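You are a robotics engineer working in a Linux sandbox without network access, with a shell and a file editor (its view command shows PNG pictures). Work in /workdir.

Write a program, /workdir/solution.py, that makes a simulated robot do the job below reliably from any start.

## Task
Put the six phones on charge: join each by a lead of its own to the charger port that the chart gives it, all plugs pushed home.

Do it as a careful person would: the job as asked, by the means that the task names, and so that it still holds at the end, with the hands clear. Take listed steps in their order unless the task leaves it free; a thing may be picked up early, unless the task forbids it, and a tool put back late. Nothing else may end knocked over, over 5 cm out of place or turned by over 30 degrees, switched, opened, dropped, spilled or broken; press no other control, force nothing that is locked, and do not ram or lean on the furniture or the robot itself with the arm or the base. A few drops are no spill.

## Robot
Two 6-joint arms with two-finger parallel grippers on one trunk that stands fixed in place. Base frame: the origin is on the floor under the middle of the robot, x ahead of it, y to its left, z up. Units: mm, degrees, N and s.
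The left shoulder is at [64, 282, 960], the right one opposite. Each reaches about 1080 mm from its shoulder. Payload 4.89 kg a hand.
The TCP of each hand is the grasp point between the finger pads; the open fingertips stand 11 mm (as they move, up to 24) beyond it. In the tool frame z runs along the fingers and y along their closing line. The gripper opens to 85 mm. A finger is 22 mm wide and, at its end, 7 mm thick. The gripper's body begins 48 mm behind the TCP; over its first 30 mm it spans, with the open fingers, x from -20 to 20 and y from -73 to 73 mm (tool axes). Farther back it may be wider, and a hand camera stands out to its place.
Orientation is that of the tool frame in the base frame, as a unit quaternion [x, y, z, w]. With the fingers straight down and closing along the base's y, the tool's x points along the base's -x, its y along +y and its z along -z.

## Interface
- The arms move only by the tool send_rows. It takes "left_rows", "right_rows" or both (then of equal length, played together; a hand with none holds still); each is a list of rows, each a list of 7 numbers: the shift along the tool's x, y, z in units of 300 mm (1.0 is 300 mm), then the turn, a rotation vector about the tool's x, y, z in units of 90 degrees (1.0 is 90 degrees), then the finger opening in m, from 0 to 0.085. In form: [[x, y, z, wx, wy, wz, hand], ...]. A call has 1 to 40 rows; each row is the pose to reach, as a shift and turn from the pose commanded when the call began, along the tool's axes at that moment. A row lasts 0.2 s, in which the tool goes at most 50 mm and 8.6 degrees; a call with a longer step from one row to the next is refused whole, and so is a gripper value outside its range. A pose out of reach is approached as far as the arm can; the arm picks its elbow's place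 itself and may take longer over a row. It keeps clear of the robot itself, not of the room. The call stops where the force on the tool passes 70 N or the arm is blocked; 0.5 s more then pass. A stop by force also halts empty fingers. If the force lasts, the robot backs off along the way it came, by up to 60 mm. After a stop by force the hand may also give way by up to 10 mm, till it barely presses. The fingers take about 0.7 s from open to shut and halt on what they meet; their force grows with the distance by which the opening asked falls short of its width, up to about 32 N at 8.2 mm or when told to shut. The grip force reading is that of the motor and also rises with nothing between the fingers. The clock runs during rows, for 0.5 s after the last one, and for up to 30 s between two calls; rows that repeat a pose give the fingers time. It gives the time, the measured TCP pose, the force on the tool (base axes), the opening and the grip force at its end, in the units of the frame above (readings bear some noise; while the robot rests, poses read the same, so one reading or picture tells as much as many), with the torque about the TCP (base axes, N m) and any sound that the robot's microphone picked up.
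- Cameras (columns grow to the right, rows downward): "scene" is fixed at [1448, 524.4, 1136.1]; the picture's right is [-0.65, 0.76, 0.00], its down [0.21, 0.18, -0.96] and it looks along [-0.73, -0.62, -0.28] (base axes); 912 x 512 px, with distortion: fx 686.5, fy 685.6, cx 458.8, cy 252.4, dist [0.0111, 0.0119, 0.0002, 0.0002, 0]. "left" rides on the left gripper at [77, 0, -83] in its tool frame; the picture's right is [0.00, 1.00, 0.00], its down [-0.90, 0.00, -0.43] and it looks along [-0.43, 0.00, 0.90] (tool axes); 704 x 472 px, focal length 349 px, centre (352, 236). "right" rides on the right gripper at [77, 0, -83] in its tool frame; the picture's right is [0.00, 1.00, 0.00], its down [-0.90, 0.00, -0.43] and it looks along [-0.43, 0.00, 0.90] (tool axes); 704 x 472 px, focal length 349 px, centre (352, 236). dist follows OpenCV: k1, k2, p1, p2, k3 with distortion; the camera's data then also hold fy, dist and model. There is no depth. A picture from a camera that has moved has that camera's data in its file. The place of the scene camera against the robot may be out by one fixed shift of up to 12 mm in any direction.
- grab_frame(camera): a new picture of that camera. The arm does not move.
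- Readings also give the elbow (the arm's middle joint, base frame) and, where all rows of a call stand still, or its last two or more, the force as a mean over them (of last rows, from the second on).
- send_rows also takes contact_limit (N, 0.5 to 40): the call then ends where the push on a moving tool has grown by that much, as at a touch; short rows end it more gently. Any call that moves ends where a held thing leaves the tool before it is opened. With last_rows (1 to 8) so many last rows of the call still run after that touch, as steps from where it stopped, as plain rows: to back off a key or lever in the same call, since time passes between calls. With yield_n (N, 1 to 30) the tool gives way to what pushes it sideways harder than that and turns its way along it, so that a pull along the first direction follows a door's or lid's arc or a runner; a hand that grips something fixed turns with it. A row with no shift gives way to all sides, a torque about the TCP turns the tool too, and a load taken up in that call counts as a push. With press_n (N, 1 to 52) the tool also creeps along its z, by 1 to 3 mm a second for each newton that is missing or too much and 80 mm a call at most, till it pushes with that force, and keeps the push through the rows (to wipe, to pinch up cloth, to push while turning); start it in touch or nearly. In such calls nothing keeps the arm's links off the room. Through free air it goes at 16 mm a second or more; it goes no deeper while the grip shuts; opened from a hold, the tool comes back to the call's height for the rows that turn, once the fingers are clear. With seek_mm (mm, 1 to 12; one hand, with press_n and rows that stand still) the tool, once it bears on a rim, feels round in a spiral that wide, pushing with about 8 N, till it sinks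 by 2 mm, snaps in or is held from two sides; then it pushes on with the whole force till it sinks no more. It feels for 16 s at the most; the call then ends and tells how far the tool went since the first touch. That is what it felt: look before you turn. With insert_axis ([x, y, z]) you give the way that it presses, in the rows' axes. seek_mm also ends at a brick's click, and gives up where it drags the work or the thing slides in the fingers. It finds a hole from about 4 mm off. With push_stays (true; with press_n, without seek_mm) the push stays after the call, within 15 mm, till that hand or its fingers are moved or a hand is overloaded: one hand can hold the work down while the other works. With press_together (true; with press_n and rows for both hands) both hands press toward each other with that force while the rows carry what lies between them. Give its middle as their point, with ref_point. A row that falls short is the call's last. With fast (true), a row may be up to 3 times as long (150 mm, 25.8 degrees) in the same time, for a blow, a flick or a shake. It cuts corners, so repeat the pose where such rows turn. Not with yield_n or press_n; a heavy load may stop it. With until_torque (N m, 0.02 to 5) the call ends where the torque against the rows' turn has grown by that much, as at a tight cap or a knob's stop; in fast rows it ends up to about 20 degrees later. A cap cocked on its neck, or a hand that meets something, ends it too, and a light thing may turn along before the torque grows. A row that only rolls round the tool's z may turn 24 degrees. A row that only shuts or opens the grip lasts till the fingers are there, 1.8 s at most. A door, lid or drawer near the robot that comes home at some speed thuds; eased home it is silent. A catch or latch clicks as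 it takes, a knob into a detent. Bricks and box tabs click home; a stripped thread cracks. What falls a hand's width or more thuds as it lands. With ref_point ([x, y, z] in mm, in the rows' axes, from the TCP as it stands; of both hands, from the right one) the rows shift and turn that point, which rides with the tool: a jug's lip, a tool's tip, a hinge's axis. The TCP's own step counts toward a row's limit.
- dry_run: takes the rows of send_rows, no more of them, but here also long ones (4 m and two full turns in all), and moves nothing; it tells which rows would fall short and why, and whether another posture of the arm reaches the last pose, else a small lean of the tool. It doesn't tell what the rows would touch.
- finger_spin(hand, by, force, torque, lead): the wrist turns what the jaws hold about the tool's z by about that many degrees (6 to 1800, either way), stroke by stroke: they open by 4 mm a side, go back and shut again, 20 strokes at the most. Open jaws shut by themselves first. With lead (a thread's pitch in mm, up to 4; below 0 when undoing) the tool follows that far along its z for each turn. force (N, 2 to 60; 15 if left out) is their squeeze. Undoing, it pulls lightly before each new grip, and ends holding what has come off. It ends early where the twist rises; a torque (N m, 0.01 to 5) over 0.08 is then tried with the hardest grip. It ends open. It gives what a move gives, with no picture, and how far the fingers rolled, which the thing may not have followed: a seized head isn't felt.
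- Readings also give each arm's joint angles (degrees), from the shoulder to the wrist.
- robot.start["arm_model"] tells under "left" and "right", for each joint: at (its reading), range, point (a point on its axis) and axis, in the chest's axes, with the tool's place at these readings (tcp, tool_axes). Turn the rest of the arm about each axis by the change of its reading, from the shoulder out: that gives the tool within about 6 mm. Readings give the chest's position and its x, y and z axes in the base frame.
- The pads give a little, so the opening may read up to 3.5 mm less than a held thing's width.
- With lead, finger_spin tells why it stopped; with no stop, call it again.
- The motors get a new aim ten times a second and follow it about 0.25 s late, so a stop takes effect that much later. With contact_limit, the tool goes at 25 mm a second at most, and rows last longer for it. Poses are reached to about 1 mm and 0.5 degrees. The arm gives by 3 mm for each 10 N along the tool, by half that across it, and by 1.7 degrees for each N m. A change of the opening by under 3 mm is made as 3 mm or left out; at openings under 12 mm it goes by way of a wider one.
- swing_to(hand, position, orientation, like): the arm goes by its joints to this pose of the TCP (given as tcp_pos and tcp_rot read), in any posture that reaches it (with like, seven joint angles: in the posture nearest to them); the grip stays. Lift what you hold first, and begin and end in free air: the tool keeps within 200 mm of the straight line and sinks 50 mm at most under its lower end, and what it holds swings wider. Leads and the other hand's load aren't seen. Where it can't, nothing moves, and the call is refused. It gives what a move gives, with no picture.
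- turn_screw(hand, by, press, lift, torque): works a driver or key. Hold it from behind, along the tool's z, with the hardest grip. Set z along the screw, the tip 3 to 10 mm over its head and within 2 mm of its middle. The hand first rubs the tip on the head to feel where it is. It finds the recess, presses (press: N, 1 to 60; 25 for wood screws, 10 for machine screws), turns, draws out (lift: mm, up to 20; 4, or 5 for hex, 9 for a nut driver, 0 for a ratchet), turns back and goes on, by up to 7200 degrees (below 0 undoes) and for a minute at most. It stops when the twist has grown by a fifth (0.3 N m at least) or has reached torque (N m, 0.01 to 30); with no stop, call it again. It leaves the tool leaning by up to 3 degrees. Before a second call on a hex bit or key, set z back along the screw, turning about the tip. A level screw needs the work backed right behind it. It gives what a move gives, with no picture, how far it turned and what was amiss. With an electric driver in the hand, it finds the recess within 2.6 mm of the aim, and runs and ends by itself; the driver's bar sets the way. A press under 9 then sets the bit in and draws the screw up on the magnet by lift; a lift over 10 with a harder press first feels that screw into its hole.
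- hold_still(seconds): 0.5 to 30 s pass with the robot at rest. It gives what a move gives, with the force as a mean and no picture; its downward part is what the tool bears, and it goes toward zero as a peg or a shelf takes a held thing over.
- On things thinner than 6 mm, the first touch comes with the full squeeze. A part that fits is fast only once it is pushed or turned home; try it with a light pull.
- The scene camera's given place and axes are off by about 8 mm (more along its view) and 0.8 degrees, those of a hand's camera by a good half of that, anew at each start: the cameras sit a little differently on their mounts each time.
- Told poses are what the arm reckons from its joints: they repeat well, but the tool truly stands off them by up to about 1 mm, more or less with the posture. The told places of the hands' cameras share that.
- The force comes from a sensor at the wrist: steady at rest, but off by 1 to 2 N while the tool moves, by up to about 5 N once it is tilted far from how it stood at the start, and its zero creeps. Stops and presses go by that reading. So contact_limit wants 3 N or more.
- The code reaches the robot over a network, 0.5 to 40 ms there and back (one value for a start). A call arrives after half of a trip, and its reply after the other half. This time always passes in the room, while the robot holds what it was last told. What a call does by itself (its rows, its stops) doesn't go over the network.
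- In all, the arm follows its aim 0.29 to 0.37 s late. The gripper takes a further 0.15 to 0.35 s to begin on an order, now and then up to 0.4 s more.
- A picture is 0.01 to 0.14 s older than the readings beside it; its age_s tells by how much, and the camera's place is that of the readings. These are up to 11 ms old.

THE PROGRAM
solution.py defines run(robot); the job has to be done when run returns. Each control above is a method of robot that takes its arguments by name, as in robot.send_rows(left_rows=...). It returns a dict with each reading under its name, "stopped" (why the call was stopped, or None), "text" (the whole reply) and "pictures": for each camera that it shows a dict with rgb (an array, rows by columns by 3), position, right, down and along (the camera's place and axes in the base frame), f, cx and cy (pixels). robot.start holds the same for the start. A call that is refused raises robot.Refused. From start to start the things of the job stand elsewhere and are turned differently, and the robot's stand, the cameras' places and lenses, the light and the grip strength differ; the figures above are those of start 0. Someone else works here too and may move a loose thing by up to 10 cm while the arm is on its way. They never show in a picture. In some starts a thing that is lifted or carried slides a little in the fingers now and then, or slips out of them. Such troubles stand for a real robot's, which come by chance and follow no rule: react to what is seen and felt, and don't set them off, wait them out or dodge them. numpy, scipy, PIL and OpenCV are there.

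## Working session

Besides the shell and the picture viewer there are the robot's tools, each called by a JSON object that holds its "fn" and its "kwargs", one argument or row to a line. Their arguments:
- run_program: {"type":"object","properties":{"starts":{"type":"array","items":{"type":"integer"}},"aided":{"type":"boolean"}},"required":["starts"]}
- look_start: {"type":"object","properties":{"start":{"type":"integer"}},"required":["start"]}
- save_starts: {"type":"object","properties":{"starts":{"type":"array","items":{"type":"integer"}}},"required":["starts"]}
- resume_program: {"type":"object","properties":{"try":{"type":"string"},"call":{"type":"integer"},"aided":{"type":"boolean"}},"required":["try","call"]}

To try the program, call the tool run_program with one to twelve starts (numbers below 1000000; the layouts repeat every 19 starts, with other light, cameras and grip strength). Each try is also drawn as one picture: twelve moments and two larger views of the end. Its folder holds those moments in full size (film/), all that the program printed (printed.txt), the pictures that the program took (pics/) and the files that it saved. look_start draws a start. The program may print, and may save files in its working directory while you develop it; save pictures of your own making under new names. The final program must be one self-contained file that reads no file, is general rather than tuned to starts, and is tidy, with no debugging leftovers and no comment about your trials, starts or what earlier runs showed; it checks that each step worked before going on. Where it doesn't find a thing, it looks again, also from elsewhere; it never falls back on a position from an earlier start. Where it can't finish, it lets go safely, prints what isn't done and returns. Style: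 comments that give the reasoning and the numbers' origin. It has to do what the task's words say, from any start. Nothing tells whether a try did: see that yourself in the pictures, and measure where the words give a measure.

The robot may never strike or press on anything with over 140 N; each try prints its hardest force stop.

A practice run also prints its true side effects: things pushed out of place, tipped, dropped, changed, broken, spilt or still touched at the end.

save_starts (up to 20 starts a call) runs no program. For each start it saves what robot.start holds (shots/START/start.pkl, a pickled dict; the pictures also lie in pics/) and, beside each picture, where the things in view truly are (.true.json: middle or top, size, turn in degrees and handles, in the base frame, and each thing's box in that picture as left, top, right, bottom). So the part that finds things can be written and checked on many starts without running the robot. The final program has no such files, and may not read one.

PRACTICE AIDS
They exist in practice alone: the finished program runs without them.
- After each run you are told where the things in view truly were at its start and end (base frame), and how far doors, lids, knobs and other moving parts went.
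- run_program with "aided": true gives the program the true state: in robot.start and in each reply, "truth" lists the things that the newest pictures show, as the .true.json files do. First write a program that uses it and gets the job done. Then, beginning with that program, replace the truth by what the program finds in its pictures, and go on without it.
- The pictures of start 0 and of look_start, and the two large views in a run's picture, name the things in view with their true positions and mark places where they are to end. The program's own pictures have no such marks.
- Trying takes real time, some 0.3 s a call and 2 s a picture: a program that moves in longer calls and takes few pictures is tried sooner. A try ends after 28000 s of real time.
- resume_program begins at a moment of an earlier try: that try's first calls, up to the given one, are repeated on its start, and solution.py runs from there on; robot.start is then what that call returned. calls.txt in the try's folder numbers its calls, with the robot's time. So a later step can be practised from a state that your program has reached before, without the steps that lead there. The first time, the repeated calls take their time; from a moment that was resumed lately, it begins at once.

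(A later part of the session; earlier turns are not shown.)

```bash
cd /workdir && cat src/30_station.py src/35_chart.py src/50_survey.py
```

```text
# -------------------------------------------------------------------------------- the station

# The furniture, measured with the calibrated camera.  Heights count from the table top, and
# "ahead" from the line of the phones' front ends toward the leads.
PHONE_PITCH, PHONE_WIDTH, PHONE_LENGTH, PHONE_TOP = 78.0, 66.5, 146.0, 75.0
SOCKET_SIZE, SOCKET_HEIGHT = (9.6, 3.8), 70.0
PORT_PITCH, PORT_SIZE, PORT_HEIGHT = 48.0, (13.4, 5.6), 27.0
CHARGER_AHEAD, CHARGER_LENGTH, CHARGER_TOP = 48.0, 298.0, 44.0
AXIS_DROP = 0.9  # a seated plug bears no load this far under the middle of the dark opening
USUAL_TABLE = 740.0  # a work table's height: for the first rough look, until it is measured


def wood_tint(tint):
    """The commonest tint among these pixels: that of the table, which fills most of them."""
    tint = tint.reshape(-1, 3)
    wood = np.median(tint, 0)
    for reach in (0.3, 0.15, 0.1):
        near = np.hypot(*(tint[:, 1:] - wood[1:]).T) < reach
        wood = np.median(tint[near], 0) if near.any() else wood
    return wood


def find_rack(view, table):
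    """Middle of the phones' front line and the heading in which their sockets face, or None.

    Seen from above, the rack is a comb: six bars that are not wood, with wood between them.
    """
    step = 2.0
    below = np.append(view.pos[:2], table + PHONE_TOP)
    columns, rows = np.arange(-400, 400, step), np.arange(-400, 160, step)
    comb = np.zeros((int(PHONE_LENGTH / step) + 7, int(6 * PHONE_PITCH / step) + 1), np.float32)
    across = (np.arange(comb.shape[1]) * step) % PHONE_PITCH - PHONE_PITCH / 2
    bars = abs(across) < PHONE_WIDTH / 2
    comb[3:-4, bars] = 1
    comb = np.where(comb > 0, 1 / comb.sum(), -1 / (comb == 0).sum()).astype(np.float32)
    best = (0.25, None)  # a rack in plain view scores over 0.5
    wood = None
    for heading in np.arange(70.0, 110.5, 1.0):
        places = grid(below, direction(heading - 90), direction(heading), columns, rows)
        seen = view.sample(places, view.clear_of_open_fingers()) > 250
        tint = tints(view.sample(places))
        wood = wood_tint(tint[seen]) if wood is None else wood
        foreign = np.clip(np.hypot(*np.moveaxis(tint[..., 1:] - wood[1:], -1, 0)) / 0.3, 0, 1)
        scores = cv2.matchTemplate(np.where(seen, foreign, 0.5).astype(np.float32), comb,
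                                   cv2.TM_CCORR)
        _, score, _, (column, row) = cv2.minMaxLoc(scores)
        if score > best[0]:
            best = (score, (places[row + comb.shape[0] - 4, column + comb.shape[1] // 2], heading))
    log('rack', best)  #D
    return best[1]


def find_hole(views, guess, heading, size, reach):
    """Middle of the dark opening of this size on an upright face near `guess`, and its contrast.

    Each picture is laid onto trial faces.  Only on the true one do they all show, at the same
    place, a box that is darker than each of its four borders.  `reach` bounds the search across,
    ahead and up.
    """
    step, border = 0.25, 1.5
    across, ahead = direction(heading - 90), direction(heading)
    width, height, rim = (int(round(length / step)) | 1 for length in (*size, border))
    aside, above = (width + rim) // 2, (height + rim) // 2
    pad_x, pad_z = aside + rim, above + rim
    columns = np.arange(-int(reach[0] / step) - pad_x, int(reach[0] / step) + pad_x + 1) * step
    rows = np.arange(-int(reach[2] / step) - pad_z, int(reach[2] / step) + pad_z + 1) * step
    maps = [np.log(view.rgb.max(2).astype(np.float32) + 4) for view in views]
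    best = (guess, 0.0)
    for depth in np.arange(-reach[1], reach[1] + step, step):
        places = grid(guess + depth * ahead, across, UP, columns, rows)
        total = 0
        for view, brightness in zip(views, maps):
            face = view.sample(places, brightness)
            box, upright, level = (cv2.blur(face, shape) for shape in
                                   ((width, height), (rim, height), (width, rim)))
            borders = np.array([np.roll(upright, aside, 1), np.roll(upright, -aside, 1),
                                np.roll(level, above, 0), np.roll(level, -above, 0)])
            total = total + (borders.mean(0) + borders.min(0)) / 2 - box
        total = total[pad_z:-pad_z, pad_x:-pad_x] / len(views)
        _, contrast, _, (column, row) = cv2.minMaxLoc(total)
        if contrast > best[1]:
            best = (places[row + pad_z, column + pad_x], contrast)
    return best


def good_views(views, point, heading):
    """Those of the views that show an opening here from near by and from its front."""
    chosen = []
    for view in views:
        sight = view.pos - point
        column, row = view.project(point).round().astype(int)
        rows, columns = view.rgb.shape[:2]
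        if (np.linalg.norm(sight) < 290 and sight @ direction(heading) > 0.4 * np.linalg.norm(sight)
                and 25 < column < columns - 25 and 15 < row < rows - 15
                and view.clear_of_open_fingers()[row + 5, column]):
            chosen.append(view)
    return chosen


class Station:
    """Charger and rack.  The origin is on the table, under the middle of the charger's face."""

    def __init__(self, origin, heading):
        self.origin, self.heading = np.asarray(origin, float), heading
        self.across, self.ahead = direction(heading - 90), direction(heading)
        self.cast = 1.0  # red over blue of a white thing in this camera's pictures

    @property
    def table(self):
        return self.origin[2]

    def at(self, across, ahead, height=0.0):
        return self.origin + across * self.across + ahead * self.ahead + height * UP

    def local(self, points):
        return (np.asarray(points) - self.origin) @ np.column_stack([self.across, self.ahead, UP])

    def holds(self, points, margin=0.0):
        """Which of the points lie within `margin` of the charger, or of the rack with its phones.
        The shelf stands out 5 mm from under the phones, and 13 mm beside them."""
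        across, ahead, height = np.moveaxis(self.local(points), -1, 0)
        return (((abs(across) < CHARGER_LENGTH / 2 + margin) & (ahead < margin)
                 & (height < CHARGER_TOP + margin))
                | ((abs(across) < 3 * PHONE_PITCH + 7 + margin) & (ahead < 5 - CHARGER_AHEAD + margin)
                   & (height < PHONE_TOP + margin)))

    def hides(self, eye, places):
        """Which of these places on the table the furniture hides from that eye."""
        rise = (eye - places) / (eye[2] - places[..., 2:])
        return np.any([self.holds(places + height * rise, 2.0) for height in (0, 20, 39, 55, 71)], 0)



# ---------------------------------------------------------------------------------- the chart

class Chart:
    """The board behind the rack, as the plane that most of the features there lie in."""

    SWATCH, ROW_PITCHES = (66.0, 28.0), (36.0, 48.0)  # its fields as measured, some 42 mm apart

    def __init__(self, features, station):
        across, ahead, height = station.local(features).T
        behind = -ahead - CHARGER_AHEAD - PHONE_LENGTH
        points = features[(abs(across) < 400) & (behind > 15) & (behind < 400) & (height > PHONE_TOP)]
        if len(points) < 15:
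            raise Trouble('no chart is seen behind the rack')
        trios = points[np.random.default_rng(0).integers(len(points), size=(400, 3))]
        normals = np.cross(trios[:, 1] - trios[:, 0], trios[:, 2] - trios[:, 0])
        normals /= np.linalg.norm(normals, axis=1, keepdims=True) + 1e-9
        fitting = abs(((points - trios[:, :1]) * normals[:, None]).sum(2)) < 3.0
        facing = abs(normals @ station.ahead) > 0.7
        points = points[fitting[np.argmax(fitting.sum(1) * facing)]]
        self.middle = points.mean(0)
        normal = np.linalg.svd(points - self.middle, full_matrices=False)[2][2]
        self.normal = normal * np.sign(normal @ station.ahead)
        self.across = np.cross(self.normal, UP) / np.linalg.norm(np.cross(self.normal, UP))
        self.down = np.cross(self.normal, self.across)
        self.near_edge = points[:, 0].min() - 30.0  # the margin of the paper has no features
        log('chart', len(points), self.middle, self.normal * 100, points.min(0), points.max(0))  #D

    def clears(self, elbow, wrist):
        """Whether a forearm keeps off the board.  Its tube is some 45 mm thick about its axis, and
        the housing of the wrist's first joint stands out by 70 mm."""
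        share = np.clip((self.near_edge - elbow[0]) / (wrist[0] - elbow[0]), 0, 1)
        return ((wrist - self.middle) @ self.normal > 82
                and (elbow + share * (wrist - elbow) - self.middle) @ self.normal > 62)

    def read(self, view, phones):
        """For each row from the top the phone whose colour it shows, and the paper's colour.

        `phones` holds the phones' colours.  None is returned unless this picture shows six even
        fields, one under the other, of which each is clearly like one of the phones.
        """
        step = 2.0
        span = np.arange(-300, 300, step)
        places = grid(self.middle, self.across, self.down, span, span)
        rgb = view.sample(places)
        seen = view.sample(places, view.clear_of_open_fingers()) > 250
        near = rgb[seen & (np.linalg.norm(places - self.middle, axis=2) < 80)]
        if len(near) < 200:
            return None
        paper = np.median(near[near.min(1) > np.median(near.min(1))], 0)
        hue = (tints(rgb) - tints(paper))[..., 1:]
        coloured = (np.clip(np.linalg.norm(hue, axis=2) / 0.3, 0, 1) * seen).astype(np.float32)
        width, height = (int(length / step) for length in self.SWATCH)
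        columns = []
        for pitch in np.arange(*self.ROW_PITCHES):
            tops = 3 + (np.arange(6) * pitch / step).round().astype(int)
            comb = np.zeros((tops[-1] + height + 3, width + 8), np.float32)
            for top in tops:
                comb[top:top + height, 4:-4] = 1
            comb = np.where(comb > 0, 1 / comb.sum(), -1 / (comb == 0).sum()).astype(np.float32)
            scores = cv2.matchTemplate(coloured, comb, cv2.TM_CCORR)
            peaks = np.argwhere((scores == cv2.dilate(scores, np.ones((15, 15)))) & (scores > 0.3))
            columns += [(scores[row, column], [
                np.s_[row + top + 3:row + top + height - 3, column + 9:column + width - 1]
                for top in tops]) for row, column in peaks]
        phone_hues = (tints(phones) - tints(paper))[:, 1:]
        bright = rgb.max(2)
        for _, boxes in sorted(columns, key=lambda column: -column[0]):
            if all(seen[box].mean() > 0.9 and bright[box].std() < 0.15 * bright[box].mean()
                   for box in boxes):
                hues = np.array([np.median(hue[box], (0, 1)) for box in boxes])
                unlike = np.linalg.norm(hues[:, None] - phone_hues[None], axis=2)
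                order = unlike.argmin(1)
                log('chart rows', _, (boxes[5][0].start - boxes[0][0].start) * 0.4, order, unlike[range(6), order] * 10, np.sort(unlike, 1)[:, 1] * 10, paper)  #D
                if len(set(order)) == 6:
                    return order, paper
        return None


def phone_colours(view, station):
    """The colours of the phones' backs, from the robot's side of the rack outward."""
    return np.array([np.median(view.sample(grid(
        station.at((slot - 2.5) * PHONE_PITCH, -CHARGER_AHEAD, PHONE_TOP), station.across,
        -station.ahead, np.arange(-20, 21, 2), np.arange(15, 70, 2))), (0, 1)) for slot in range(6)])


def first_port_is_nearest(view, station):
    """Whether the numbers on the charger's top rise away from the robot.  Half way up, a 1 is
    only a stem, with less than half the ink of a 6."""
    inks = []
    for slot in (0, 5):
        label = view.sample(grid(station.at((slot - 2.5) * PORT_PITCH, 0, CHARGER_TOP), station.across,
                                 -station.ahead, np.arange(-16, 16, 0.5), np.arange(11, 20, 0.5)))
        inks.append((label.mean(2) < 0.6 * np.percentile(label.mean(2), 80)).mean())
    log('inks', np.array(inks) * 100)  #D
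    return inks[0] < inks[1]


# --------------------------------------------------------------------------------- the survey

class Hole:
    """A port or a phone's socket: the middle of its opening, and the kind of plug that it takes."""

    def __init__(self, name, kind, place):
        self.name, self.kind, self.place = name, kind, place
        self.partner = None  # the hole that the chart joins it to
        self.end = None  # the end of a lead that sits in it
        self.misses = 0  # how often a plug has not gone in since the hole was measured


class Surveyor:
    """Looks at the workplace with the right hand's camera, and keeps what it has measured."""

    def __init__(self, robot):
        self.robot, self.hand = robot, Hand(robot, 'right')
        self.mount = np.zeros(6)
        self.station = self.chart = None
        self.holes = []

    def look_from(self, pos, heading, pitch=0.0, roll=0.0):
        # The rows at rest let the fingers open and the arm stand still before the picture.
        dwell = 1 if self.hand.opening > 80 else 3
        self.hand.move(leg(pos, self.hand.leaned(pos, heading, pitch, roll), 85, dwell=dwell))
        return self.picture()

    def picture(self):
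        reply = self.robot.grab_frame(camera='right')
        self.truth = reply.get('truth') or []  #D
        log('  picture', self.robot.n)  #D
        return View(reply['pictures']['right'], self.mount)

    def look_around(self, stands):
        """Pictures from stands given as across, ahead, height, turn, pitch and roll."""
        return [self.look_from(self.station.at(*stand[:3]), self.station.heading + stand[3], *stand[4:])
                for stand in stands]

    def find_station(self):
        """Find the rack from above, 350 mm over the table, and return that picture."""
        # The left hand makes room.  The right one turns close to the trunk, away from the board.
        Hand(self.robot, 'left').move(leg([520, 460, 1100]))
        self.hand.move(leg([min(self.hand.pos[0], 540), self.hand.pos[1], 1100]),
                       leg([560, -130, 1100], hand_frame(135)))
        for x, y in ((780, -130), (760, -30), (700, 100)):
            view = self.look_from(np.array([x, y, 1090.0]), 90, -10)
            if self.place_station(view):
                return view
        raise Trouble('the rack with the phones is not to be seen')

    def place_station(self, view):
        rack = find_rack(view, USUAL_TABLE)
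        if rack:
            middle, heading = rack
            self.station = Station(middle + CHARGER_AHEAD * direction(heading) - PHONE_TOP * UP, heading)
        return bool(rack)

    def measure_ports(self, views):
        """Set the station by the row of its six ports."""
        station = self.station
        offsets = (np.arange(6) - 2.5) * PORT_PITCH
        guesses = [station.at(offset, 0, PORT_HEIGHT) for offset in offsets]
        found = [find_hole(good_views(views, guess, station.heading), guess, station.heading,
                           PORT_SIZE, (6, 7, 5)) for guess in guesses]
        log('ports', [(station.local(place), round(contrast, 2)) for place, contrast in found])  #D
        clear = np.array([contrast > 0.35 for _, contrast in found])
        if clear.sum() < 4:
            raise Trouble("the charger's ports are not clearly seen")
        places = np.array([place for place, _ in found])[clear]
        run, middle = np.polyfit(offsets[clear], places, 1)
        self.station = Station(middle - PORT_HEIGHT * UP, np.degrees(np.arctan2(run[1], run[0])) + 90)
        log('station', self.station.origin, self.station.heading)  #D

    def measure_socket(self, views, guess):
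        """The phones lie loose, so each socket is sought by itself, at the shelf's height."""
        station = self.station
        place, contrast = find_hole(good_views(views, guess, station.heading), guess, station.heading,
                                    SOCKET_SIZE, (12, 6, 0))
        log('socket', station.local(place), round(contrast, 2))  #D
        return place if contrast > 0.2 else None

    def measure_again(self, socket):
        """A phone may have been nudged since the survey."""
        across = self.station.local(socket.place)[0]
        views = self.look_around([(min(across, 115) + aside, -10, 135, 0, -35, 0) for aside in (-70, 0)])
        place = self.measure_socket(views, socket.place + AXIS_DROP * UP)
        if place is not None:
            socket.place[:2] = place[:2]

    def feel_height(self):
        """Touch the charger's top between two numbers: the hand's own reckoning of heights is up
        to 1 mm off, and the fingers have to stop just short of the table."""
        station, hand = self.station, self.hand
        top = station.at(0, -18, CHARGER_TOP + FINGER_LENGTH)
        hand.move(leg(top + 60 * UP, hand_frame(station.heading), 0, dwell=2), leg(top + 5 * UP, dwell=2))
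        if hand.travel(leg(top - 5 * UP, step=1.5), contact_limit=4):
            raise Trouble("the charger's top is not where it was seen")
        log('felt', hand.pos[2] - top[2])  #D
        station.origin[2] += hand.pos[2] - top[2]
        hand.move(leg(top + 60 * UP))

    def read_chart(self, views, phones):
        """The phones' places in the rack in the order of the chart's rows."""
        for stand in ((20, 0, 240, 0, -45, 0), (90, 0, 240, 0, -45, 0), (-60, 0, 240, 0, -45, 0), None):
            for view in views:
                reading = self.chart.read(view, phones)
                if reading:
                    order, paper = reading
                    self.station.cast = paper[0] / paper[2]
                    return order
            views = self.look_around([stand] if stand else [])
        raise Trouble('the chart cannot be read')

    def survey(self):
        """Measure the station's holes, and pair them as the chart says."""
        above = self.find_station()
        # The hand is turned about each of its axes for the calibration; the lower stands face
        # the openings, and two of the others the chart.
        views = [above] + self.look_around([
            (70, 0, 210, 45, 0, 15), (50, 0, 230, 5, -45, 0), (-70, 0, 230, 20, -45, 0),
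            (-100, 20, 200, -40, 0, -15), (-120, -10, 122, 0, -35, 0), (0, -10, 122, 0, -35, 0),
            (115, -10, 125, 0, -35, 0)])
        features = calibrate(views, self.mount)
        self.place_station(above)
        self.measure_ports(views)
        station = self.station
        self.chart = Chart(features, station)
        phones = phone_colours(above, station)
        sockets = []
        for slot in range(6):
            guess = station.at((slot - 2.5) * PHONE_PITCH, -CHARGER_AHEAD, SOCKET_HEIGHT)
            place = self.measure_socket(views, guess)
            sockets.append(Hole('phone %d in the rack' % (slot + 1), SMALL, guess if place is None else place))
        order = self.read_chart(views[2:4], phones)
        self.feel_height()
        for socket in sockets:
            socket.place[2] = station.table + SOCKET_HEIGHT - AXIS_DROP
        slots = range(6) if first_port_is_nearest(above, station) else range(5, -1, -1)
        ports = [Hole('port %d' % (row + 1), WIDE, station.at((slot - 2.5) * PORT_PITCH, 0, PORT_HEIGHT - AXIS_DROP))
                 for row, slot in enumerate(slots)]
        # The chart lists the ports from 1 to 6, top down.
        for port, slot in zip(ports, order):
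            port.partner, sockets[slot].partner = sockets[slot], port
        self.holes = ports + sockets
```

```bash
cd /workdir && cat src/40_plugs.py
```

```text
# ---------------------------------------------------------------------------------- the leads

class Kind:
    """The shape of a plug, measured in close pictures; the widths agree with the grip's reading."""

    def __init__(self, name, width, height, length, tip_width, tip_length):
        self.name, self.width, self.height, self.length = name, width, height, length
        self.tip_width, self.tip_length = tip_width, tip_length


WIDE, SMALL = Kind('wide', 16.0, 8.0, 24.0, 12.0, 9.0), Kind('small', 12.0, 7.0, 22.0, 8.3, 6.5)
SLEEVE_LENGTH, SLEEVE_WIDTH, CABLE_WIDTH, CABLE_LENGTH = 10.0, 5.5, 3.6, 355.0


class Plug:
    """Where a plug lies.  `front` is the middle of its body's front face, where the metal tip
    begins; `heading` points from there back to its cable, and that end is raised by `tilt`."""

    def __init__(self, kind, front, heading, white, score, tilt=0.0):
        self.kind, self.front, self.heading, self.tilt = kind, front, heading % 360, tilt
        self.white, self.score = white, score
        self.measured = False  # whether its height and tilt are known for sure
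        self.axis = np.cos(np.radians(tilt)) * direction(heading) + np.sin(np.radians(tilt)) * UP

    def at(self, back):
        return self.front + back * self.axis

    @property
    def middle(self):
        return self.at(self.kind.length / 2)

    @property
    def cable_end(self):
        return self.at(self.kind.length + SLEEVE_LENGTH)

    def spine(self):
        """Points along its axis from the tip to the sleeve's end, and its half width at each."""
        kind = self.kind
        backs = np.arange(-kind.tip_length, kind.length + SLEEVE_LENGTH + 1, 3.0)
        widths = np.select([backs < 0, backs < kind.length + 1], [kind.tip_width, kind.width],
                           SLEEVE_WIDTH)
        return self.at(backs[:, None]), widths / 2

    def moved(self, shift, turn=0.0, tilt=0.0, kind=None):
        """The same plug shifted, turned about its middle and given this tilt."""
        plug = Plug(kind or self.kind, self.front, self.heading + turn, self.white, self.score, tilt)
        plug.front = self.middle + shift - plug.kind.length / 2 * plug.axis
        return plug
    def __repr__(self): return '%s%s(%.0f,%.0f,%.0f q%.2f%s)' % (self.kind.name[0], 'bw'[int(self.white)], *self.middle[:2], self.heading, self.score, ' z%.1f t%.1f' % (self.middle[2], self.tilt) if self.tilt or abs(self.middle[2] - 744) > 2 else '')  #D


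@functools.lru_cache(2000)
def outline(kind, step, slant=(0.0, 0.0)):
    """A filter that answers 1 to this plug's outline, and the row of its body's front face.

    Rows run from the tip back along the cable.  The first layer weighs what has the plug's own
    colour, the second what has the other.  Seen from aside, a plug shows its flanks too and looks
    wider and longer by its height times `slant` (less a little for its rounded edges).
    """
    fine = 0.25
    across, back = np.meshgrid(np.arange(-16, 16 + fine, fine), np.arange(-16, 46 + fine, fine))
    wider, longer = 0.4 * kind.height * np.array(slant)
    shape = ((abs(across) < kind.width / 2 + wider) & (back > -longer)
             & (back < kind.length + longer))
    shape |= ((abs(across) < kind.tip_width / 2 + wider / 2) & (back > -kind.tip_length - longer / 2)
              & (back < 1))
    shape |= (abs(across) < SLEEVE_WIDTH / 2) & (back > 1) & (back < kind.length + SLEEVE_LENGTH)
    shape |= (abs(across) < CABLE_WIDTH / 2) & (back > 1)
    inward = cv2.distanceTransform(shape.astype(np.uint8), cv2.DIST_L2, 3) * fine
    outward = cv2.distanceTransform((~shape).astype(np.uint8), cv2.DIST_L2, 3) * fine
    # The outline tells most, so the body's core counts for less; the cable soon bends away.
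    fade = np.clip((kind.length + 19 - back) / 9, 0, 1)
    inside = shape * np.where(inward < 2.5, 1.0, 0.5) * fade
    outside = (~shape & (outward < 3.0)) * fade
    own = inside / inside.sum() - outside / outside.sum()
    # The other colour may lie over the plug or beside it, and the metal tip may show either.
    other = own * np.where(shape, np.where(back < 0, 1.0, 0.6), 0.3)
    every = int(round(step / fine))
    weights = cv2.blur(np.dstack([own, other]).astype(np.float32), (every | 1, every | 1))
    return weights[::every, ::every] * every ** 2, int(round(16 / step))


def distinct(plugs):
    """The surest of these sightings, without those that overlap a surer one."""
    kept = []
    for plug in sorted(plugs, key=lambda plug: -plug.score):
        spine = np.array([plug.at(back) for back in (0, 11, 22)])
        if plug.score > 0.35 and all(np.linalg.norm(spine - other.at(back), axis=1).min() > 9
                                     for other in kept for back in (-4, 4, 12, 20, 28)):
            kept.append(plug)
    return kept


class Tabletop:
    """What one picture shows of the table in front of the station, as maps at 0.5 mm a cell."""

    STEP = 0.5

    def __init__(self, view, station):
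        self.view, self.eye, self.station = view, view.pos, station
        self.height = station.table + 4.0  # half way up a plug
        self.origin = station.at(-330, -30, 4.0)
        places = grid(self.origin, station.across, station.ahead, np.arange(0, 720, self.STEP),
                      np.arange(0, 350, self.STEP))
        rgb = view.sample(places)
        self.seen = ((view.sample(places, view.clear_of_open_fingers()) > 250)
                     & ~station.hides(view.pos, places[::4, ::4]).repeat(4, 0).repeat(4, 1))
        # White, black and metal all lack the wood's yellow, so the share of it that is missing
        # in a cell tells how much of the cell is covered, however blurred the picture is.
        yellow = rgb[..., 0] - rgb[..., 2] * station.cast
        bright = rgb.mean(2) + 1
        tint = tints(rgb[::4, ::4])
        wood = wood_tint(tint[self.seen[::4, ::4]])
        bare = (np.hypot(*np.moveaxis(tint[..., 1:] - wood[1:], -1, 0)) < 0.12) & self.seen[::4, ::4]
        bare = cv2.erode(bare.astype(np.uint8), np.ones((3, 3), np.uint8)).astype(np.float32)

        def of_bare_wood(values):
            """The values as the wood close by has them, in whatever shade lies there."""
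            blurred = [cv2.GaussianBlur(layer, (0, 0), 3) + 0.01 * cv2.GaussianBlur(layer, (0, 0), 15)
                       for layer in (values[::4, ::4] * bare, bare)]
            usual = np.median(values[::4, ::4][bare > 0]) if bare.any() else 1.0
            return cv2.resize((blurred[0] + 1e-5 * usual) / (blurred[1] + 1e-5), values.shape[::-1])

        self.cover = np.clip(1.25 * (0.9 - yellow / np.maximum(of_bare_wood(yellow), 3)), 0, 1)
        self.cover[~self.seen] = 0.4
        # In log brightness, black plugs lie 0.55 or more under the wood's and white ones above it.
        whiteness = np.clip((np.log(bright / of_bare_wood(bright)) + 0.35) / 0.45, 0, 1)
        whiteness[~self.seen] = 0.5
        self.colours = self.cover[..., None] * np.dstack([1 - whiteness, whiteness])
        # The table's top is the hull of the wood; the dark floor beyond it is no plug.
        self.on_table = np.zeros(self.seen.shape, np.uint8)
        solid = cv2.findNonZero(cv2.erode(bare, np.ones((3, 3), np.uint8)).astype(np.uint8))
        if solid is not None:
            cv2.fillConvexPoly(self.on_table, cv2.convexHull(solid) * 4, 1)
            self.on_table = cv2.dilate(self.on_table, np.ones((17, 17), np.uint8))

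    def cells(self, points):
        offset = np.asarray(points) - self.origin
        return np.stack([offset @ self.station.across, offset @ self.station.ahead], -1) / self.STEP

    def read(self, layer, points):
        """A map's values at a grid of places."""
        return cv2.remap(layer.astype(np.float32, copy=False), self.cells(points).astype(np.float32),
                         None, cv2.INTER_LINEAR, borderMode=cv2.BORDER_REPLICATE)

    def as_seen(self, points):
        """Where things that are not on the table appear in the maps."""
        sight = points - self.eye
        return self.eye + sight * (self.height - self.eye[2]) / sight[..., 2:]

    def fit(self, rough, turns):
        """The best fit within 7 mm and these turns of a roughly known plug, at its height."""
        kind, sight, fits = rough.kind, rough.middle - self.eye, []
        weights, front_row = outline(kind, self.STEP, tuple(
            round(abs(sight @ direction(rough.heading + turn) / sight[2]), 1) for turn in (-90, 0)))
        weights = weights[..., ::-1].copy() if rough.white else weights
        columns = (np.arange(weights.shape[1] + 28) - weights.shape[1] // 2 - 14) * self.STEP
        rows = (np.arange(weights.shape[0] + 28) - front_row - 14) * self.STEP
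        for turn in turns:
            trial = rough.moved(0, turn, rough.tilt)
            places = grid(trial.front, direction(trial.heading - 90), trial.axis, columns, rows)
            scores = cv2.matchTemplate(self.read(self.colours, self.as_seen(places)), weights,
                                       cv2.TM_CCORR)
            _, score, _, (column, row) = cv2.minMaxLoc(scores)
            fits.append((score, *places[row + front_row, column + weights.shape[1] // 2], turn))
        # The mean over the fits that are nearly as good as the best is finer than their steps.
        fits = np.array(fits)
        score = fits[:, 0].max()
        *front, turn = np.average(fits[:, 1:], 0, np.maximum(fits[:, 0] - score + 0.015, 0))
        plug = Plug(kind, np.array(front), rough.heading + turn, rough.white, score, rough.tilt)
        body = grid(plug.front, direction(plug.heading - 90), plug.axis, np.arange(-5, 6), np.arange(kind.length))
        black, white = self.read(self.colours, self.as_seen(body)).mean((0, 1))
        plug.score -= 0.3 * ((white > black) != plug.white)
        return plug

    def plug_near(self, rough, kinds):
        rough = max((self.fit(rough.moved(0, 0, rough.tilt, kind), range(-12, 13, 6))
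                     for kind in kinds), key=lambda plug: plug.score)
        return self.fit(rough, range(-5, 6))

    def plugs(self):
        """All that looks like a loose plug, the surest first."""
        colours = cv2.resize(self.colours, None, fx=0.5, fy=0.5, interpolation=cv2.INTER_AREA)
        weights, front_row = outline(Kind('either', 14.5, 7.5, 23.0, 10.0, 8.0), 1.0)
        middle = np.array([weights.shape[1] // 2, front_row + 11.5])
        headings, answers = np.arange(0, 360, 15), []
        for heading in headings:
            turn = cv2.getRotationMatrix2D(middle, float(self.station.heading - heading), 1.0)
            turn[:, 2] += 36 - middle
            answers.append(cv2.filter2D(colours, -1, cv2.warpAffine(weights[..., 0], turn, (73, 73))))
        found = []
        for white in (0, 1):
            mixed = [answer[..., white] + 0.4 * answer[..., 1 - white] for answer in answers]
            best, which = np.max(mixed, 0), np.argmax(mixed, 0)
            best[~(self.seen & (self.on_table > 0))[::2, ::2]] = 0
            peaks = np.argwhere((best == cv2.dilate(best, np.ones((9, 9), np.uint8))) & (best > 0.25))
            for row, column in sorted(peaks, key=lambda peak: -best[tuple(peak)])[:20]:
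                middle = self.origin + column * self.station.across + row * self.station.ahead
                if all(np.linalg.norm(middle - plug.middle) > 11 or plug.score < 0.6 for plug in found):
                    rough = Plug(WIDE, middle, headings[which[row, column]], bool(white), 0.0)
                    rough.front = middle - WIDE.length / 2 * rough.axis
                    found += [self.plug_near(rough.moved(0, flip), (WIDE, SMALL)) for flip in (0, 180)]
        return distinct(found)

    def links(self, start, heading, white, plugs):
        """For each plug, how well a cable of this colour is seen to run to it from `start`.

        Many paths are grown at once, 4 mm a step, and those are kept that stay on such a cable
        and bend least.  The answer is near 1 for an unbroken cable and 0 where no path arrives.
        """
        cable = cv2.GaussianBlur(0.4 * self.cover + 0.6 * self.colours[..., int(white)], (0, 0), 1.2)
        cable[~self.seen | (self.on_table == 0)] = 0.55  # a cable may or may not be there
        turns = np.array([0, -5, 5, -11, 11, -19, 19, -28, 28])  # at most a radius of 8 mm
        ends = np.array([plug.cable_end for plug in plugs]).reshape(-1, 3)
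        arrivals = np.array([plug.heading + 180 for plug in plugs])
        places = start + np.array([-2, 0, 2])[:, None] * direction(heading - 90)
        headings, bends, costs = np.full(3, float(heading)), np.zeros(3), np.zeros(3)
        best = np.zeros(len(plugs))
        for count in range(1, int(1.25 * CABLE_LENGTH / 4)):
            costs = (costs[:, None] + (turns / 45) ** 2 + ((turns - bends[:, None]) / 30) ** 2).ravel()
            bends, headings = np.tile(turns, len(bends)), (headings[:, None] + turns).ravel()
            angles = np.radians(headings)
            places = places.repeat(len(turns), 0) + 4 * np.column_stack(
                [np.cos(angles), np.sin(angles), 0 * angles])
            costs += 1 - self.read(cable, places[None])[0]
            order = np.argsort(costs)
            states = np.column_stack([places[order, :2] / 2, headings[order] / 10]).round()
            kept = order[np.sort(np.unique(states @ [1e6, 1e3, 1], return_index=True)[1])[:600]]
            places, headings, bends, costs = places[kept], headings[kept], bends[kept], costs[kept]
            if count > 0.8 * CABLE_LENGTH / 4:
                there = ((np.linalg.norm(places[:, None, :2] - ends[:, :2], axis=2) < 5)
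                         & (abs(wrapped(headings[:, None] - arrivals)) < 35))
                best = np.maximum(best, (there * (1 - costs[:, None] / count)).max(0))
        return best


class Overlay(Tabletop):
    """What pictures from several sides have in common, as if seen from far above.

    Cables and plugs in the air appear at another place in each picture, and so drop out, while a
    plug that lies on the table under them stays whole.
    """

    def __init__(self, tops):
        vars(self).update(vars(tops[0]))
        seen = np.array([top.seen for top in tops])
        self.eye, self.seen = self.origin + 1e6 * UP, seen.any(0)
        self.cover = np.where(seen == self.seen, [top.cover for top in tops], 1).min(0)
        # The colour is that which most of the pictures show there.
        colours = sum(top.colours * top.seen[..., None] for top in tops) + np.float32(1e-6)
        self.colours = colours * (self.cover / colours.sum(2))[..., None]
        self.on_table = np.max([top.on_table for top in tops], 0)


def in_space(rough, top, slanted):
    """A plug's true height and tilt, from its fits to a picture from above and one from aside.

    To each eye, the plug's axis lies in one plane with its fit; the two planes cross in it.
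    """
    plug, other = (tabletop.plug_near(rough, [rough.kind]) for tabletop in (top, slanted))
    eye, other_eye = top.eye, slanted.eye
    normal, other_normal = np.cross(plug.front - eye, plug.axis), np.cross(other.front - other_eye, other.axis)
    axis = np.cross(normal, other_normal)
    axis *= np.sign(axis @ plug.axis) / np.linalg.norm(axis)
    sight = plug.front - eye
    front = eye + sight * ((other_eye - eye) @ other_normal) / (sight @ other_normal)
    score = (plug.score + other.score) / 2
    return Plug(plug.kind, front, np.degrees(np.arctan2(axis[1], axis[0])), rough.white, score,
                np.clip(np.degrees(np.arcsin(axis[2])), -50, 50))


def locate(rough, eye, top, slanted):
    """Measure a plug that was seen from `eye` in two close pictures.

    It may hang on a cable, and so be anywhere along that line of sight; low is likelier.
    """
    table, found = top.station.table, []
    for height in range(4, 60, 9):
        along = (eye - rough.middle) * (table + height - rough.middle[2]) / (eye - rough.middle)[2]
        found.append(in_space(rough.moved(along), top, slanted))
        if found[-1].score > 0.62 and abs(found[-1].middle[2] - table - height) < 7:
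            break
    plug = in_space(max(found, key=lambda plug: plug.score - abs(plug.middle[2] - table) / 500), top, slanted)
    # Against plugs known to lie flat, the method reads 2 degrees of tilt too little and 1.5 mm of
    # height too much, and scatters by as much again.  Within that, a plug lies flat on the table.
    tilt = plug.tilt + 2 if abs(plug.tilt + 2) > 4 else 0.0
    resting = plug.kind.height / 2 + plug.kind.length / 2 * np.sin(np.radians(abs(tilt)))
    free = plug.middle[2] - table - resting
    return plug.moved(-(free if free < 5 else 1.5) * UP, 0, tilt)
```

```bash
cd /workdir && sed -n 1,290p src/60_skills.py
```

```text
# --------------------------------------------------------------------------- handling a plug

CARRY_HEIGHT = 92.0  # of the fingertips: over the phones and the cables that hang from them
GIVE = 0.42  # mm that the hand gives for each N along a plug, as read after pushes
PLAIN = 900  # the oddness up to which a grasp is better than sliding the plug first
FOLLOWS = 0.92  # the share of a fingertip's way that a plug pressed under it goes along

# The gripper as boxes: half width, half depth less half the opening, and the span along the tool.
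HULL = np.array([(11, 6, 5, 24.8), (11, 9, -13, 5), (14, 30, -48, -13), (20, 55, -78, -48),
                 (40, 35, -150, -78), (55, 45, -300, -150)])
FINGER_FRONT = np.array([-FINGER_WIDTH / 2, 0, FINGER_LENGTH])  # between the tips' front corners


class End:
    """One end of a lead, followed from picture to picture and into its hole."""

    def __init__(self, plug, eye):
        self.plug, self.eye = plug, eye  # as last seen, and from where
        self.kind, self.white = plug.kind, plug.white
        self.twin = None
        self.hole = self.goal = None  # the hole that it sits in, and the one that it is meant for
        self.failures = self.shifts = 0
        self.setbacks = 0  # failures since it was last in the fingers or set free
        self.fumbles = 0  # grasps that failed where it lies now
        self.hint = None  # a doubtful sighting, with its eye, that the next close look is to try
        self.searched = []  # where it was sought in vain since it was last in the fingers


class Hold:
    """An end in the fingers.  `front` is the middle of its body's front face in the tool's axes;
    the plug is level when the hand has this pitch and roll, unless the hold is only `rough`."""

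    def __init__(self, end, front, pitch, roll=0.0, rough=False):
        self.end, self.kind = end, end.kind
        self.front, self.pitch, self.roll, self.rough = front, pitch, roll, rough


class Grasp:
    """A way to take a plug by its flanks: with this turn, pitch and roll against the plug."""

    def __init__(self, plug, turn, pitch, roll, table, pitches):
        self.turn, self.pitch, self.roll = turn, pitch, roll
        kind, skew, heading = plug.kind, np.radians(abs(turn)), plug.heading + turn
        # Only a plug that lay flat, taken nearly square with a pitch that suits its hole, can go
        # straight there.  Any other is levelled first, and has to stand out of the fingers for it.
        self.rough = bool(plug.tilt or plug.middle[2] > table + 5 or pitch not in pitches or roll > 2)
        depth = kind.height / 2 - (1.2 if self.rough else 0.4)
        self.opening = kind.width * np.cos(skew) + 30 * np.sin(skew) + 8
        self.axes = hand_frame(heading, pitch + plug.tilt, roll)
        # The fingers stay 3 mm short of the plug's front, and more where they will lean over it.
        lead = 3 + 18 * np.tan(np.radians(np.clip(pitch, 0, 15))) - kind.length / 2
        depth -= FINGER_WIDTH * np.sin(np.radians(max(-pitch, 0)))
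        corner = plug.middle + hand_frame(heading, plug.tilt) @ [lead, 0, depth]
        lowest = min((self.axes @ [x * FINGER_WIDTH, y * (self.opening / 2 + FINGER_THICK), 0])[2]
                     for x in (0, 1) for y in (-1, 1))
        # Rolled, the lower finger is set right on the table, as it rises while the grip shuts.
        corner[2] = max(corner[2], table + 0.4 - 0.12 * roll - lowest)
        self.pos = corner - self.axes @ FINGER_FRONT
        # When rolled, the upper finger must still meet 5 mm of the flank, whose edges are round.
        raised = ((self.opening + kind.width) / 2 + FINGER_THICK) * np.sin(np.radians(roll))
        self.bites = raised < kind.height - 5


def plug_axis(pitch):
    """The way from a held plug's tip to its cable, in the tool's axes."""
    return hand_frame(0, pitch).T @ direction(0)


def touches(pos, axes, opening, points, girths):
    """Whether the gripper at this pose comes within their girths of any of the points."""
    x, y, z = ((points - pos) @ axes).T[..., None]
    width, depth, back, front = HULL.T
    girths = girths[:, None]
    return ((abs(x) < width + 1) & (abs(y) < depth + opening / 2 + girths)
            & (z > back) & (z < front + girths)).any()


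class Handler(Surveyor):
    """The things that the hand can do with one plug."""

    def __init__(self, robot):
        super().__init__(robot)
        self.ends = []
        self.hold = None
        self.bias = 0.0  # by how much the holes were felt to lie across from their seen places
        self.dice = np.random.default_rng(0)

    def whim(self, end):
        """A random cost that grows with an end's failures, so that no try repeats the last one."""
        return min(end.failures, 4) * self.dice.random()

    def across(self, point):
        return self.station.local(point)[0]

    def reaches(self, pos, axes):
        forearm = self.hand.forearm(pos, axes)
        return forearm is not None and self.chart.clears(*forearm)

    def fits(self, pos, axes, opening, ends=()):
        """Whether the arm reaches this pose, clear of the chart, the furniture and these ends."""
        if not self.reaches(pos, axes):
            return False
        hull = pos + np.array([[x * width, y * (depth + opening / 2), z]
                               for width, depth, back, front in HULL for x in (-1, 1)
                               for y in (-1, 0, 1) for z in np.linspace(back, front, 4)]) @ axes.T
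        return not (self.station.holds(hull, 0.5).any()
                    or any(touches(pos, axes, opening, *end.plug.spine()) for end in ends))

    def seated(self):
        return [end for end in self.ends if end.hole]

    def loose(self):
        return [end for end in self.ends if not end.hole]

    def rise(self, **options):
        """Lift the hand to the carrying height, back along its fingers as far as they lean away
        from the robot; tell whether it got there."""
        hand, across = self.hand, self.station.across
        lift = self.station.table + CARRY_HEIGHT + FINGER_LENGTH - hand.pos[2]
        lean = max(hand.axes[:, 2] @ across, 0) / max(-hand.axes[2, 2], 0.6)
        return lift <= 0 or hand.travel(leg(hand.pos + min(lift, 10) * UP, step=5),
                                        leg(hand.pos + lift * (UP - lean * across), step=30), **options)

    def above(self, pos, heading, pitch=0.0, roll=0.0):
        """The leg to the carrying height over a pose."""
        over = np.append(pos[:2], self.station.table + CARRY_HEIGHT + FINGER_LENGTH)
        return leg(over, self.hand.leaned(over, heading, pitch, roll), step=35, dwell=1)

    def look_at(self, end):
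        """Measure a loose plug from 200 mm, from above and from 125 mm to its side, with the open
        fingers over all cables.  Return the picture from above."""
        station, (rough, eye) = self.station, end.hint or (end.plug, end.eye)
        off_square = wrapped(2 * (rough.heading - station.heading)) / 2
        heading = station.heading + np.clip(off_square - np.clip(off_square, -30, 30), -30, 60)
        tops = []
        for aside in (125, 0):
            for roll in range(0, 50, 4):
                axes = hand_frame(heading, 0, roll)
                pos = rough.middle + aside * direction(heading + 90) - (112 + 1.5 * roll) * axes[:, 2]
                if self.hand.forearm(pos, axes) is not None:
                    break
            tops.append(Tabletop(self.look_from(pos, heading, 0, roll), station))
        plug, best = locate(rough, eye, tops[1], tops[0]), tops[1]
        log('close', plug)  #D
        # A plug in the open scores 0.7, one among cables 0.55, and cables alone up to 0.45.
        if plug.score < 0.62:
            overlay = Overlay(tops)
            sink = rough.middle[2] - station.table - end.kind.height / 2
            lying = overlay.plug_near(rough.moved(-sink * UP), [end.kind])
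            log('  lying', lying)  #D
            if lying.score > plug.score + 0.04:
                plug, best = lying, overlay
        for t in self.truth:  #D
            if 'plug' in t['name'] and np.linalg.norm(t['centre'] - plug.middle) < 15: log('   truth', t['name'], t['centre'] - plug.at((plug.kind.length - plug.kind.tip_length) / 2), (t['yaw'] - 90) % 360, 'tilt', 90 - t['tilt'])  #D
        end.hint = None
        other = best.plug_near(plug, [WIDE if plug.kind is SMALL else SMALL])
        log('  other %.2f' % other.score) if other.score > plug.score - 0.1 else 0  #D
        if plug.score < max(0.48, other.score - 0.07):
            end.searched.append(rough.middle)
            raise Trouble('the %s plug is not where it was seen' % end.kind.name)
        plug.measured = best is tops[1] and plug.score > 0.6
        end.plug, end.eye = plug, tops[1].eye
        return tops[1]

    def plan_grasp(self, plug, pitches, others, limit):
        """The plainest grasp that the arm can make among these other ends, or None.

        `pitches` are those that suit its hole, and `limit` is the greatest oddness allowed.  The
        pads square a plug that lies up to 20 degrees off their line.  Pitched backward, they only
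        catch its rear corners.
        """
        def oddness(choice):
            pitch = choice[1]
            return np.square(choice) @ [1, 0.5, 6] + 200 * (pitch not in pitches) + PLAIN * (pitch < -5)

        choices = itertools.product(range(-20, 21, 5), range(-25, 31, 5), range(0, 7, 2))
        for choice in sorted(choices, key=oddness):
            if oddness(choice) > limit:
                break
            grasp = Grasp(plug, *choice, self.station.table, pitches)
            if grasp.bites and self.fits(grasp.pos, grasp.axes, grasp.opening, others):
                return grasp
        return None

    def come_over(self, end, over, axes, top):
        """Bring the shut fingers to just above a plug; `top` is a close view of it.

        They come down where the least is seen beside the plug and only then pass over it, and so
        push aside any cable that hangs or lies above it.
        """
        hand, plug = self.hand, end.plug
        sideways = direction(plug.heading - 90)

        def clutter(offset):
            patch = grid(plug.middle + offset * sideways, sideways, plug.axis, range(-8, 9), range(-16, 20))
            return (top.read(top.cover, top.as_seen(patch + 10 * UP)).mean() + abs(offset) / 400
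                    + (not self.fits(over + offset * sideways, axes, 0, self.seated()))
                    + 0.08 * self.whim(end))

        offset = min((-16, 16, -22, 22, -28, 28, 0), key=clutter)
        entry = over + offset * sideways
        hand.move(leg(entry - 85 * axes[:, 2] / -axes[2, 2], axes, 0, dwell=2),
                  leg(entry - 35 * axes[:, 2], step=30))
        # The force reading wanders while the hand moves, so one stop may be a false one.
        if not hand.travel(leg(entry, step=5, dwell=1), leg(over, step=5, dwell=1), contact_limit=5):
            hand.travel(leg(np.append(hand.pos[:2], over[2]), step=3), leg(over, step=3, dwell=1), contact_limit=5)
        log('  entry', offset, hand.pos - over)  #D
        if np.linalg.norm(hand.pos - over) > 4:
            raise Trouble('the way to the %s plug is barred' % end.kind.name)

    def take(self, end, grasp, top):
        """Pick up a loose plug."""
        hand, kind, plug = self.hand, end.kind, end.plug
        log('take', plug, grasp.turn, grasp.pitch, grasp.roll)  #D
        self.come_over(end, grasp.pos + (kind.height + 1.5) * UP, grasp.axes, top)
        hand.grip(grasp.opening)
        if not hand.travel(leg(grasp.pos, step=2), contact_limit=4):
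            # They stand on something; if that is a cable, they can pass over it and still bite.
            if hand.pos[2] - grasp.pos[2] > CABLE_WIDTH + 1:
                raise Trouble('something lies beside the %s plug' % kind.name)
            hand.travel(leg(hand.pos + 0.4 * (grasp.roll < 4) * UP))
        hand.grip(0)
        if hand.gap > kind.width + 2.2 and hand.pos[2] < grasp.pos[2] + 2:
            # A cable is caught along with the plug: take the plug above it.
            hand.grip(grasp.opening)
            hand.travel(leg(np.append(grasp.pos[:2], grasp.pos[2] + CABLE_WIDTH - grasp.rough)))
            hand.grip(0)
        if not -1.5 < hand.gap - kind.width < 2.2:
            if not plug.measured:
                end.searched.append(plug.middle)
            raise Trouble('the fingers closed to %.1f mm on the %s plug' % (hand.gap, kind.name))
        # The pads turn the plug about its middle until it lies square between them.
        front = hand.axes.T @ (plug.middle - hand.pos) * [1, 0, 1] - kind.length / 2 * plug_axis(grasp.pitch)
        log('hold', front, hand.gap)  #D
        self.hold = Hold(end, front, grasp.pitch, rough=grasp.rough or not plug.measured)
        end.fumbles, end.setbacks, end.searched = 0, 0, []
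        if not self.rise(contact_limit=6):
            raise Trouble('the %s plug is caught under something, or has slipped' % kind.name)
        self.check_hold()

    def check_hold(self):
        kind, gap = self.hold.kind, self.hand.gap
        if abs(gap - (np.hypot(kind.width, kind.height) if self.hold.roll else kind.width)) > 2:
            raise Trouble('the fingers are %.1f mm apart with the %s plug' % (gap, kind.name))

    def held_front(self):
        return self.hand.pos + self.hand.axes @ self.hold.front

    def put_down(self, laid):
        """Lay the held plug on the table like this one."""
        hand, hold = self.hand, self.hold
        log('put down', laid)  #D
        pos = laid.front - hand_frame(laid.heading, hold.pitch, hold.roll) @ hold.front
        self.rise()
        hand.turn_toward(hand_frame(laid.heading))
        hand.travel(self.above(pos, laid.heading, hold.pitch, hold.roll),
                    leg(pos + 20 * UP, hand.leaned(pos + 20 * UP, laid.heading, hold.pitch, hold.roll),
                        step=25, dwell=1))
        hand.travel(leg(pos - UP, step=3), contact_limit=4)
        hold.end.plug = laid
        self.let_go()

    def let_go(self):
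        self.hand.grip(min(self.hand.gap + 9, 85))
        self.hold = None
        self.rise()

    def slide(self, end, shift, turn, top):
        """Press a fingertip on a plug and draw it along over the table by this shift and turn.

        This needs no room beside the plug, and the hand may lean as far as the reach asks for.
        """
        hand, plug, kind, way = self.hand, end.plug, end.kind, shift / FOLLOWS
        # The finger begins on the plug's trailing side, as it creeps forward over it.
        sideways = direction(plug.heading - 90)
        early = np.clip((shift - way) @ sideways / 2, 2 - kind.width / 2, kind.width / 2 - 2)
        sink = (plug.middle[2] - self.station.table - kind.height / 2) * UP

        def stroke(back, skew, roll):
            """Poses along the way, with the hand growing as upright as the reach allows."""
            spot = plug.at(kind.length / 2 + back) + early * sideways + kind.height / 2 * UP

            def pose(share, last_roll):
                axes = hand_frame(plug.heading + skew + share * turn, 0, roll + share * (last_roll - roll))
                edge = [0, -np.sign(roll) * FINGER_THICK, FINGER_LENGTH]
                return spot + share * way - axes @ edge, axes

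            rolls = np.sign(roll) * np.arange(6, abs(roll), 3)
```

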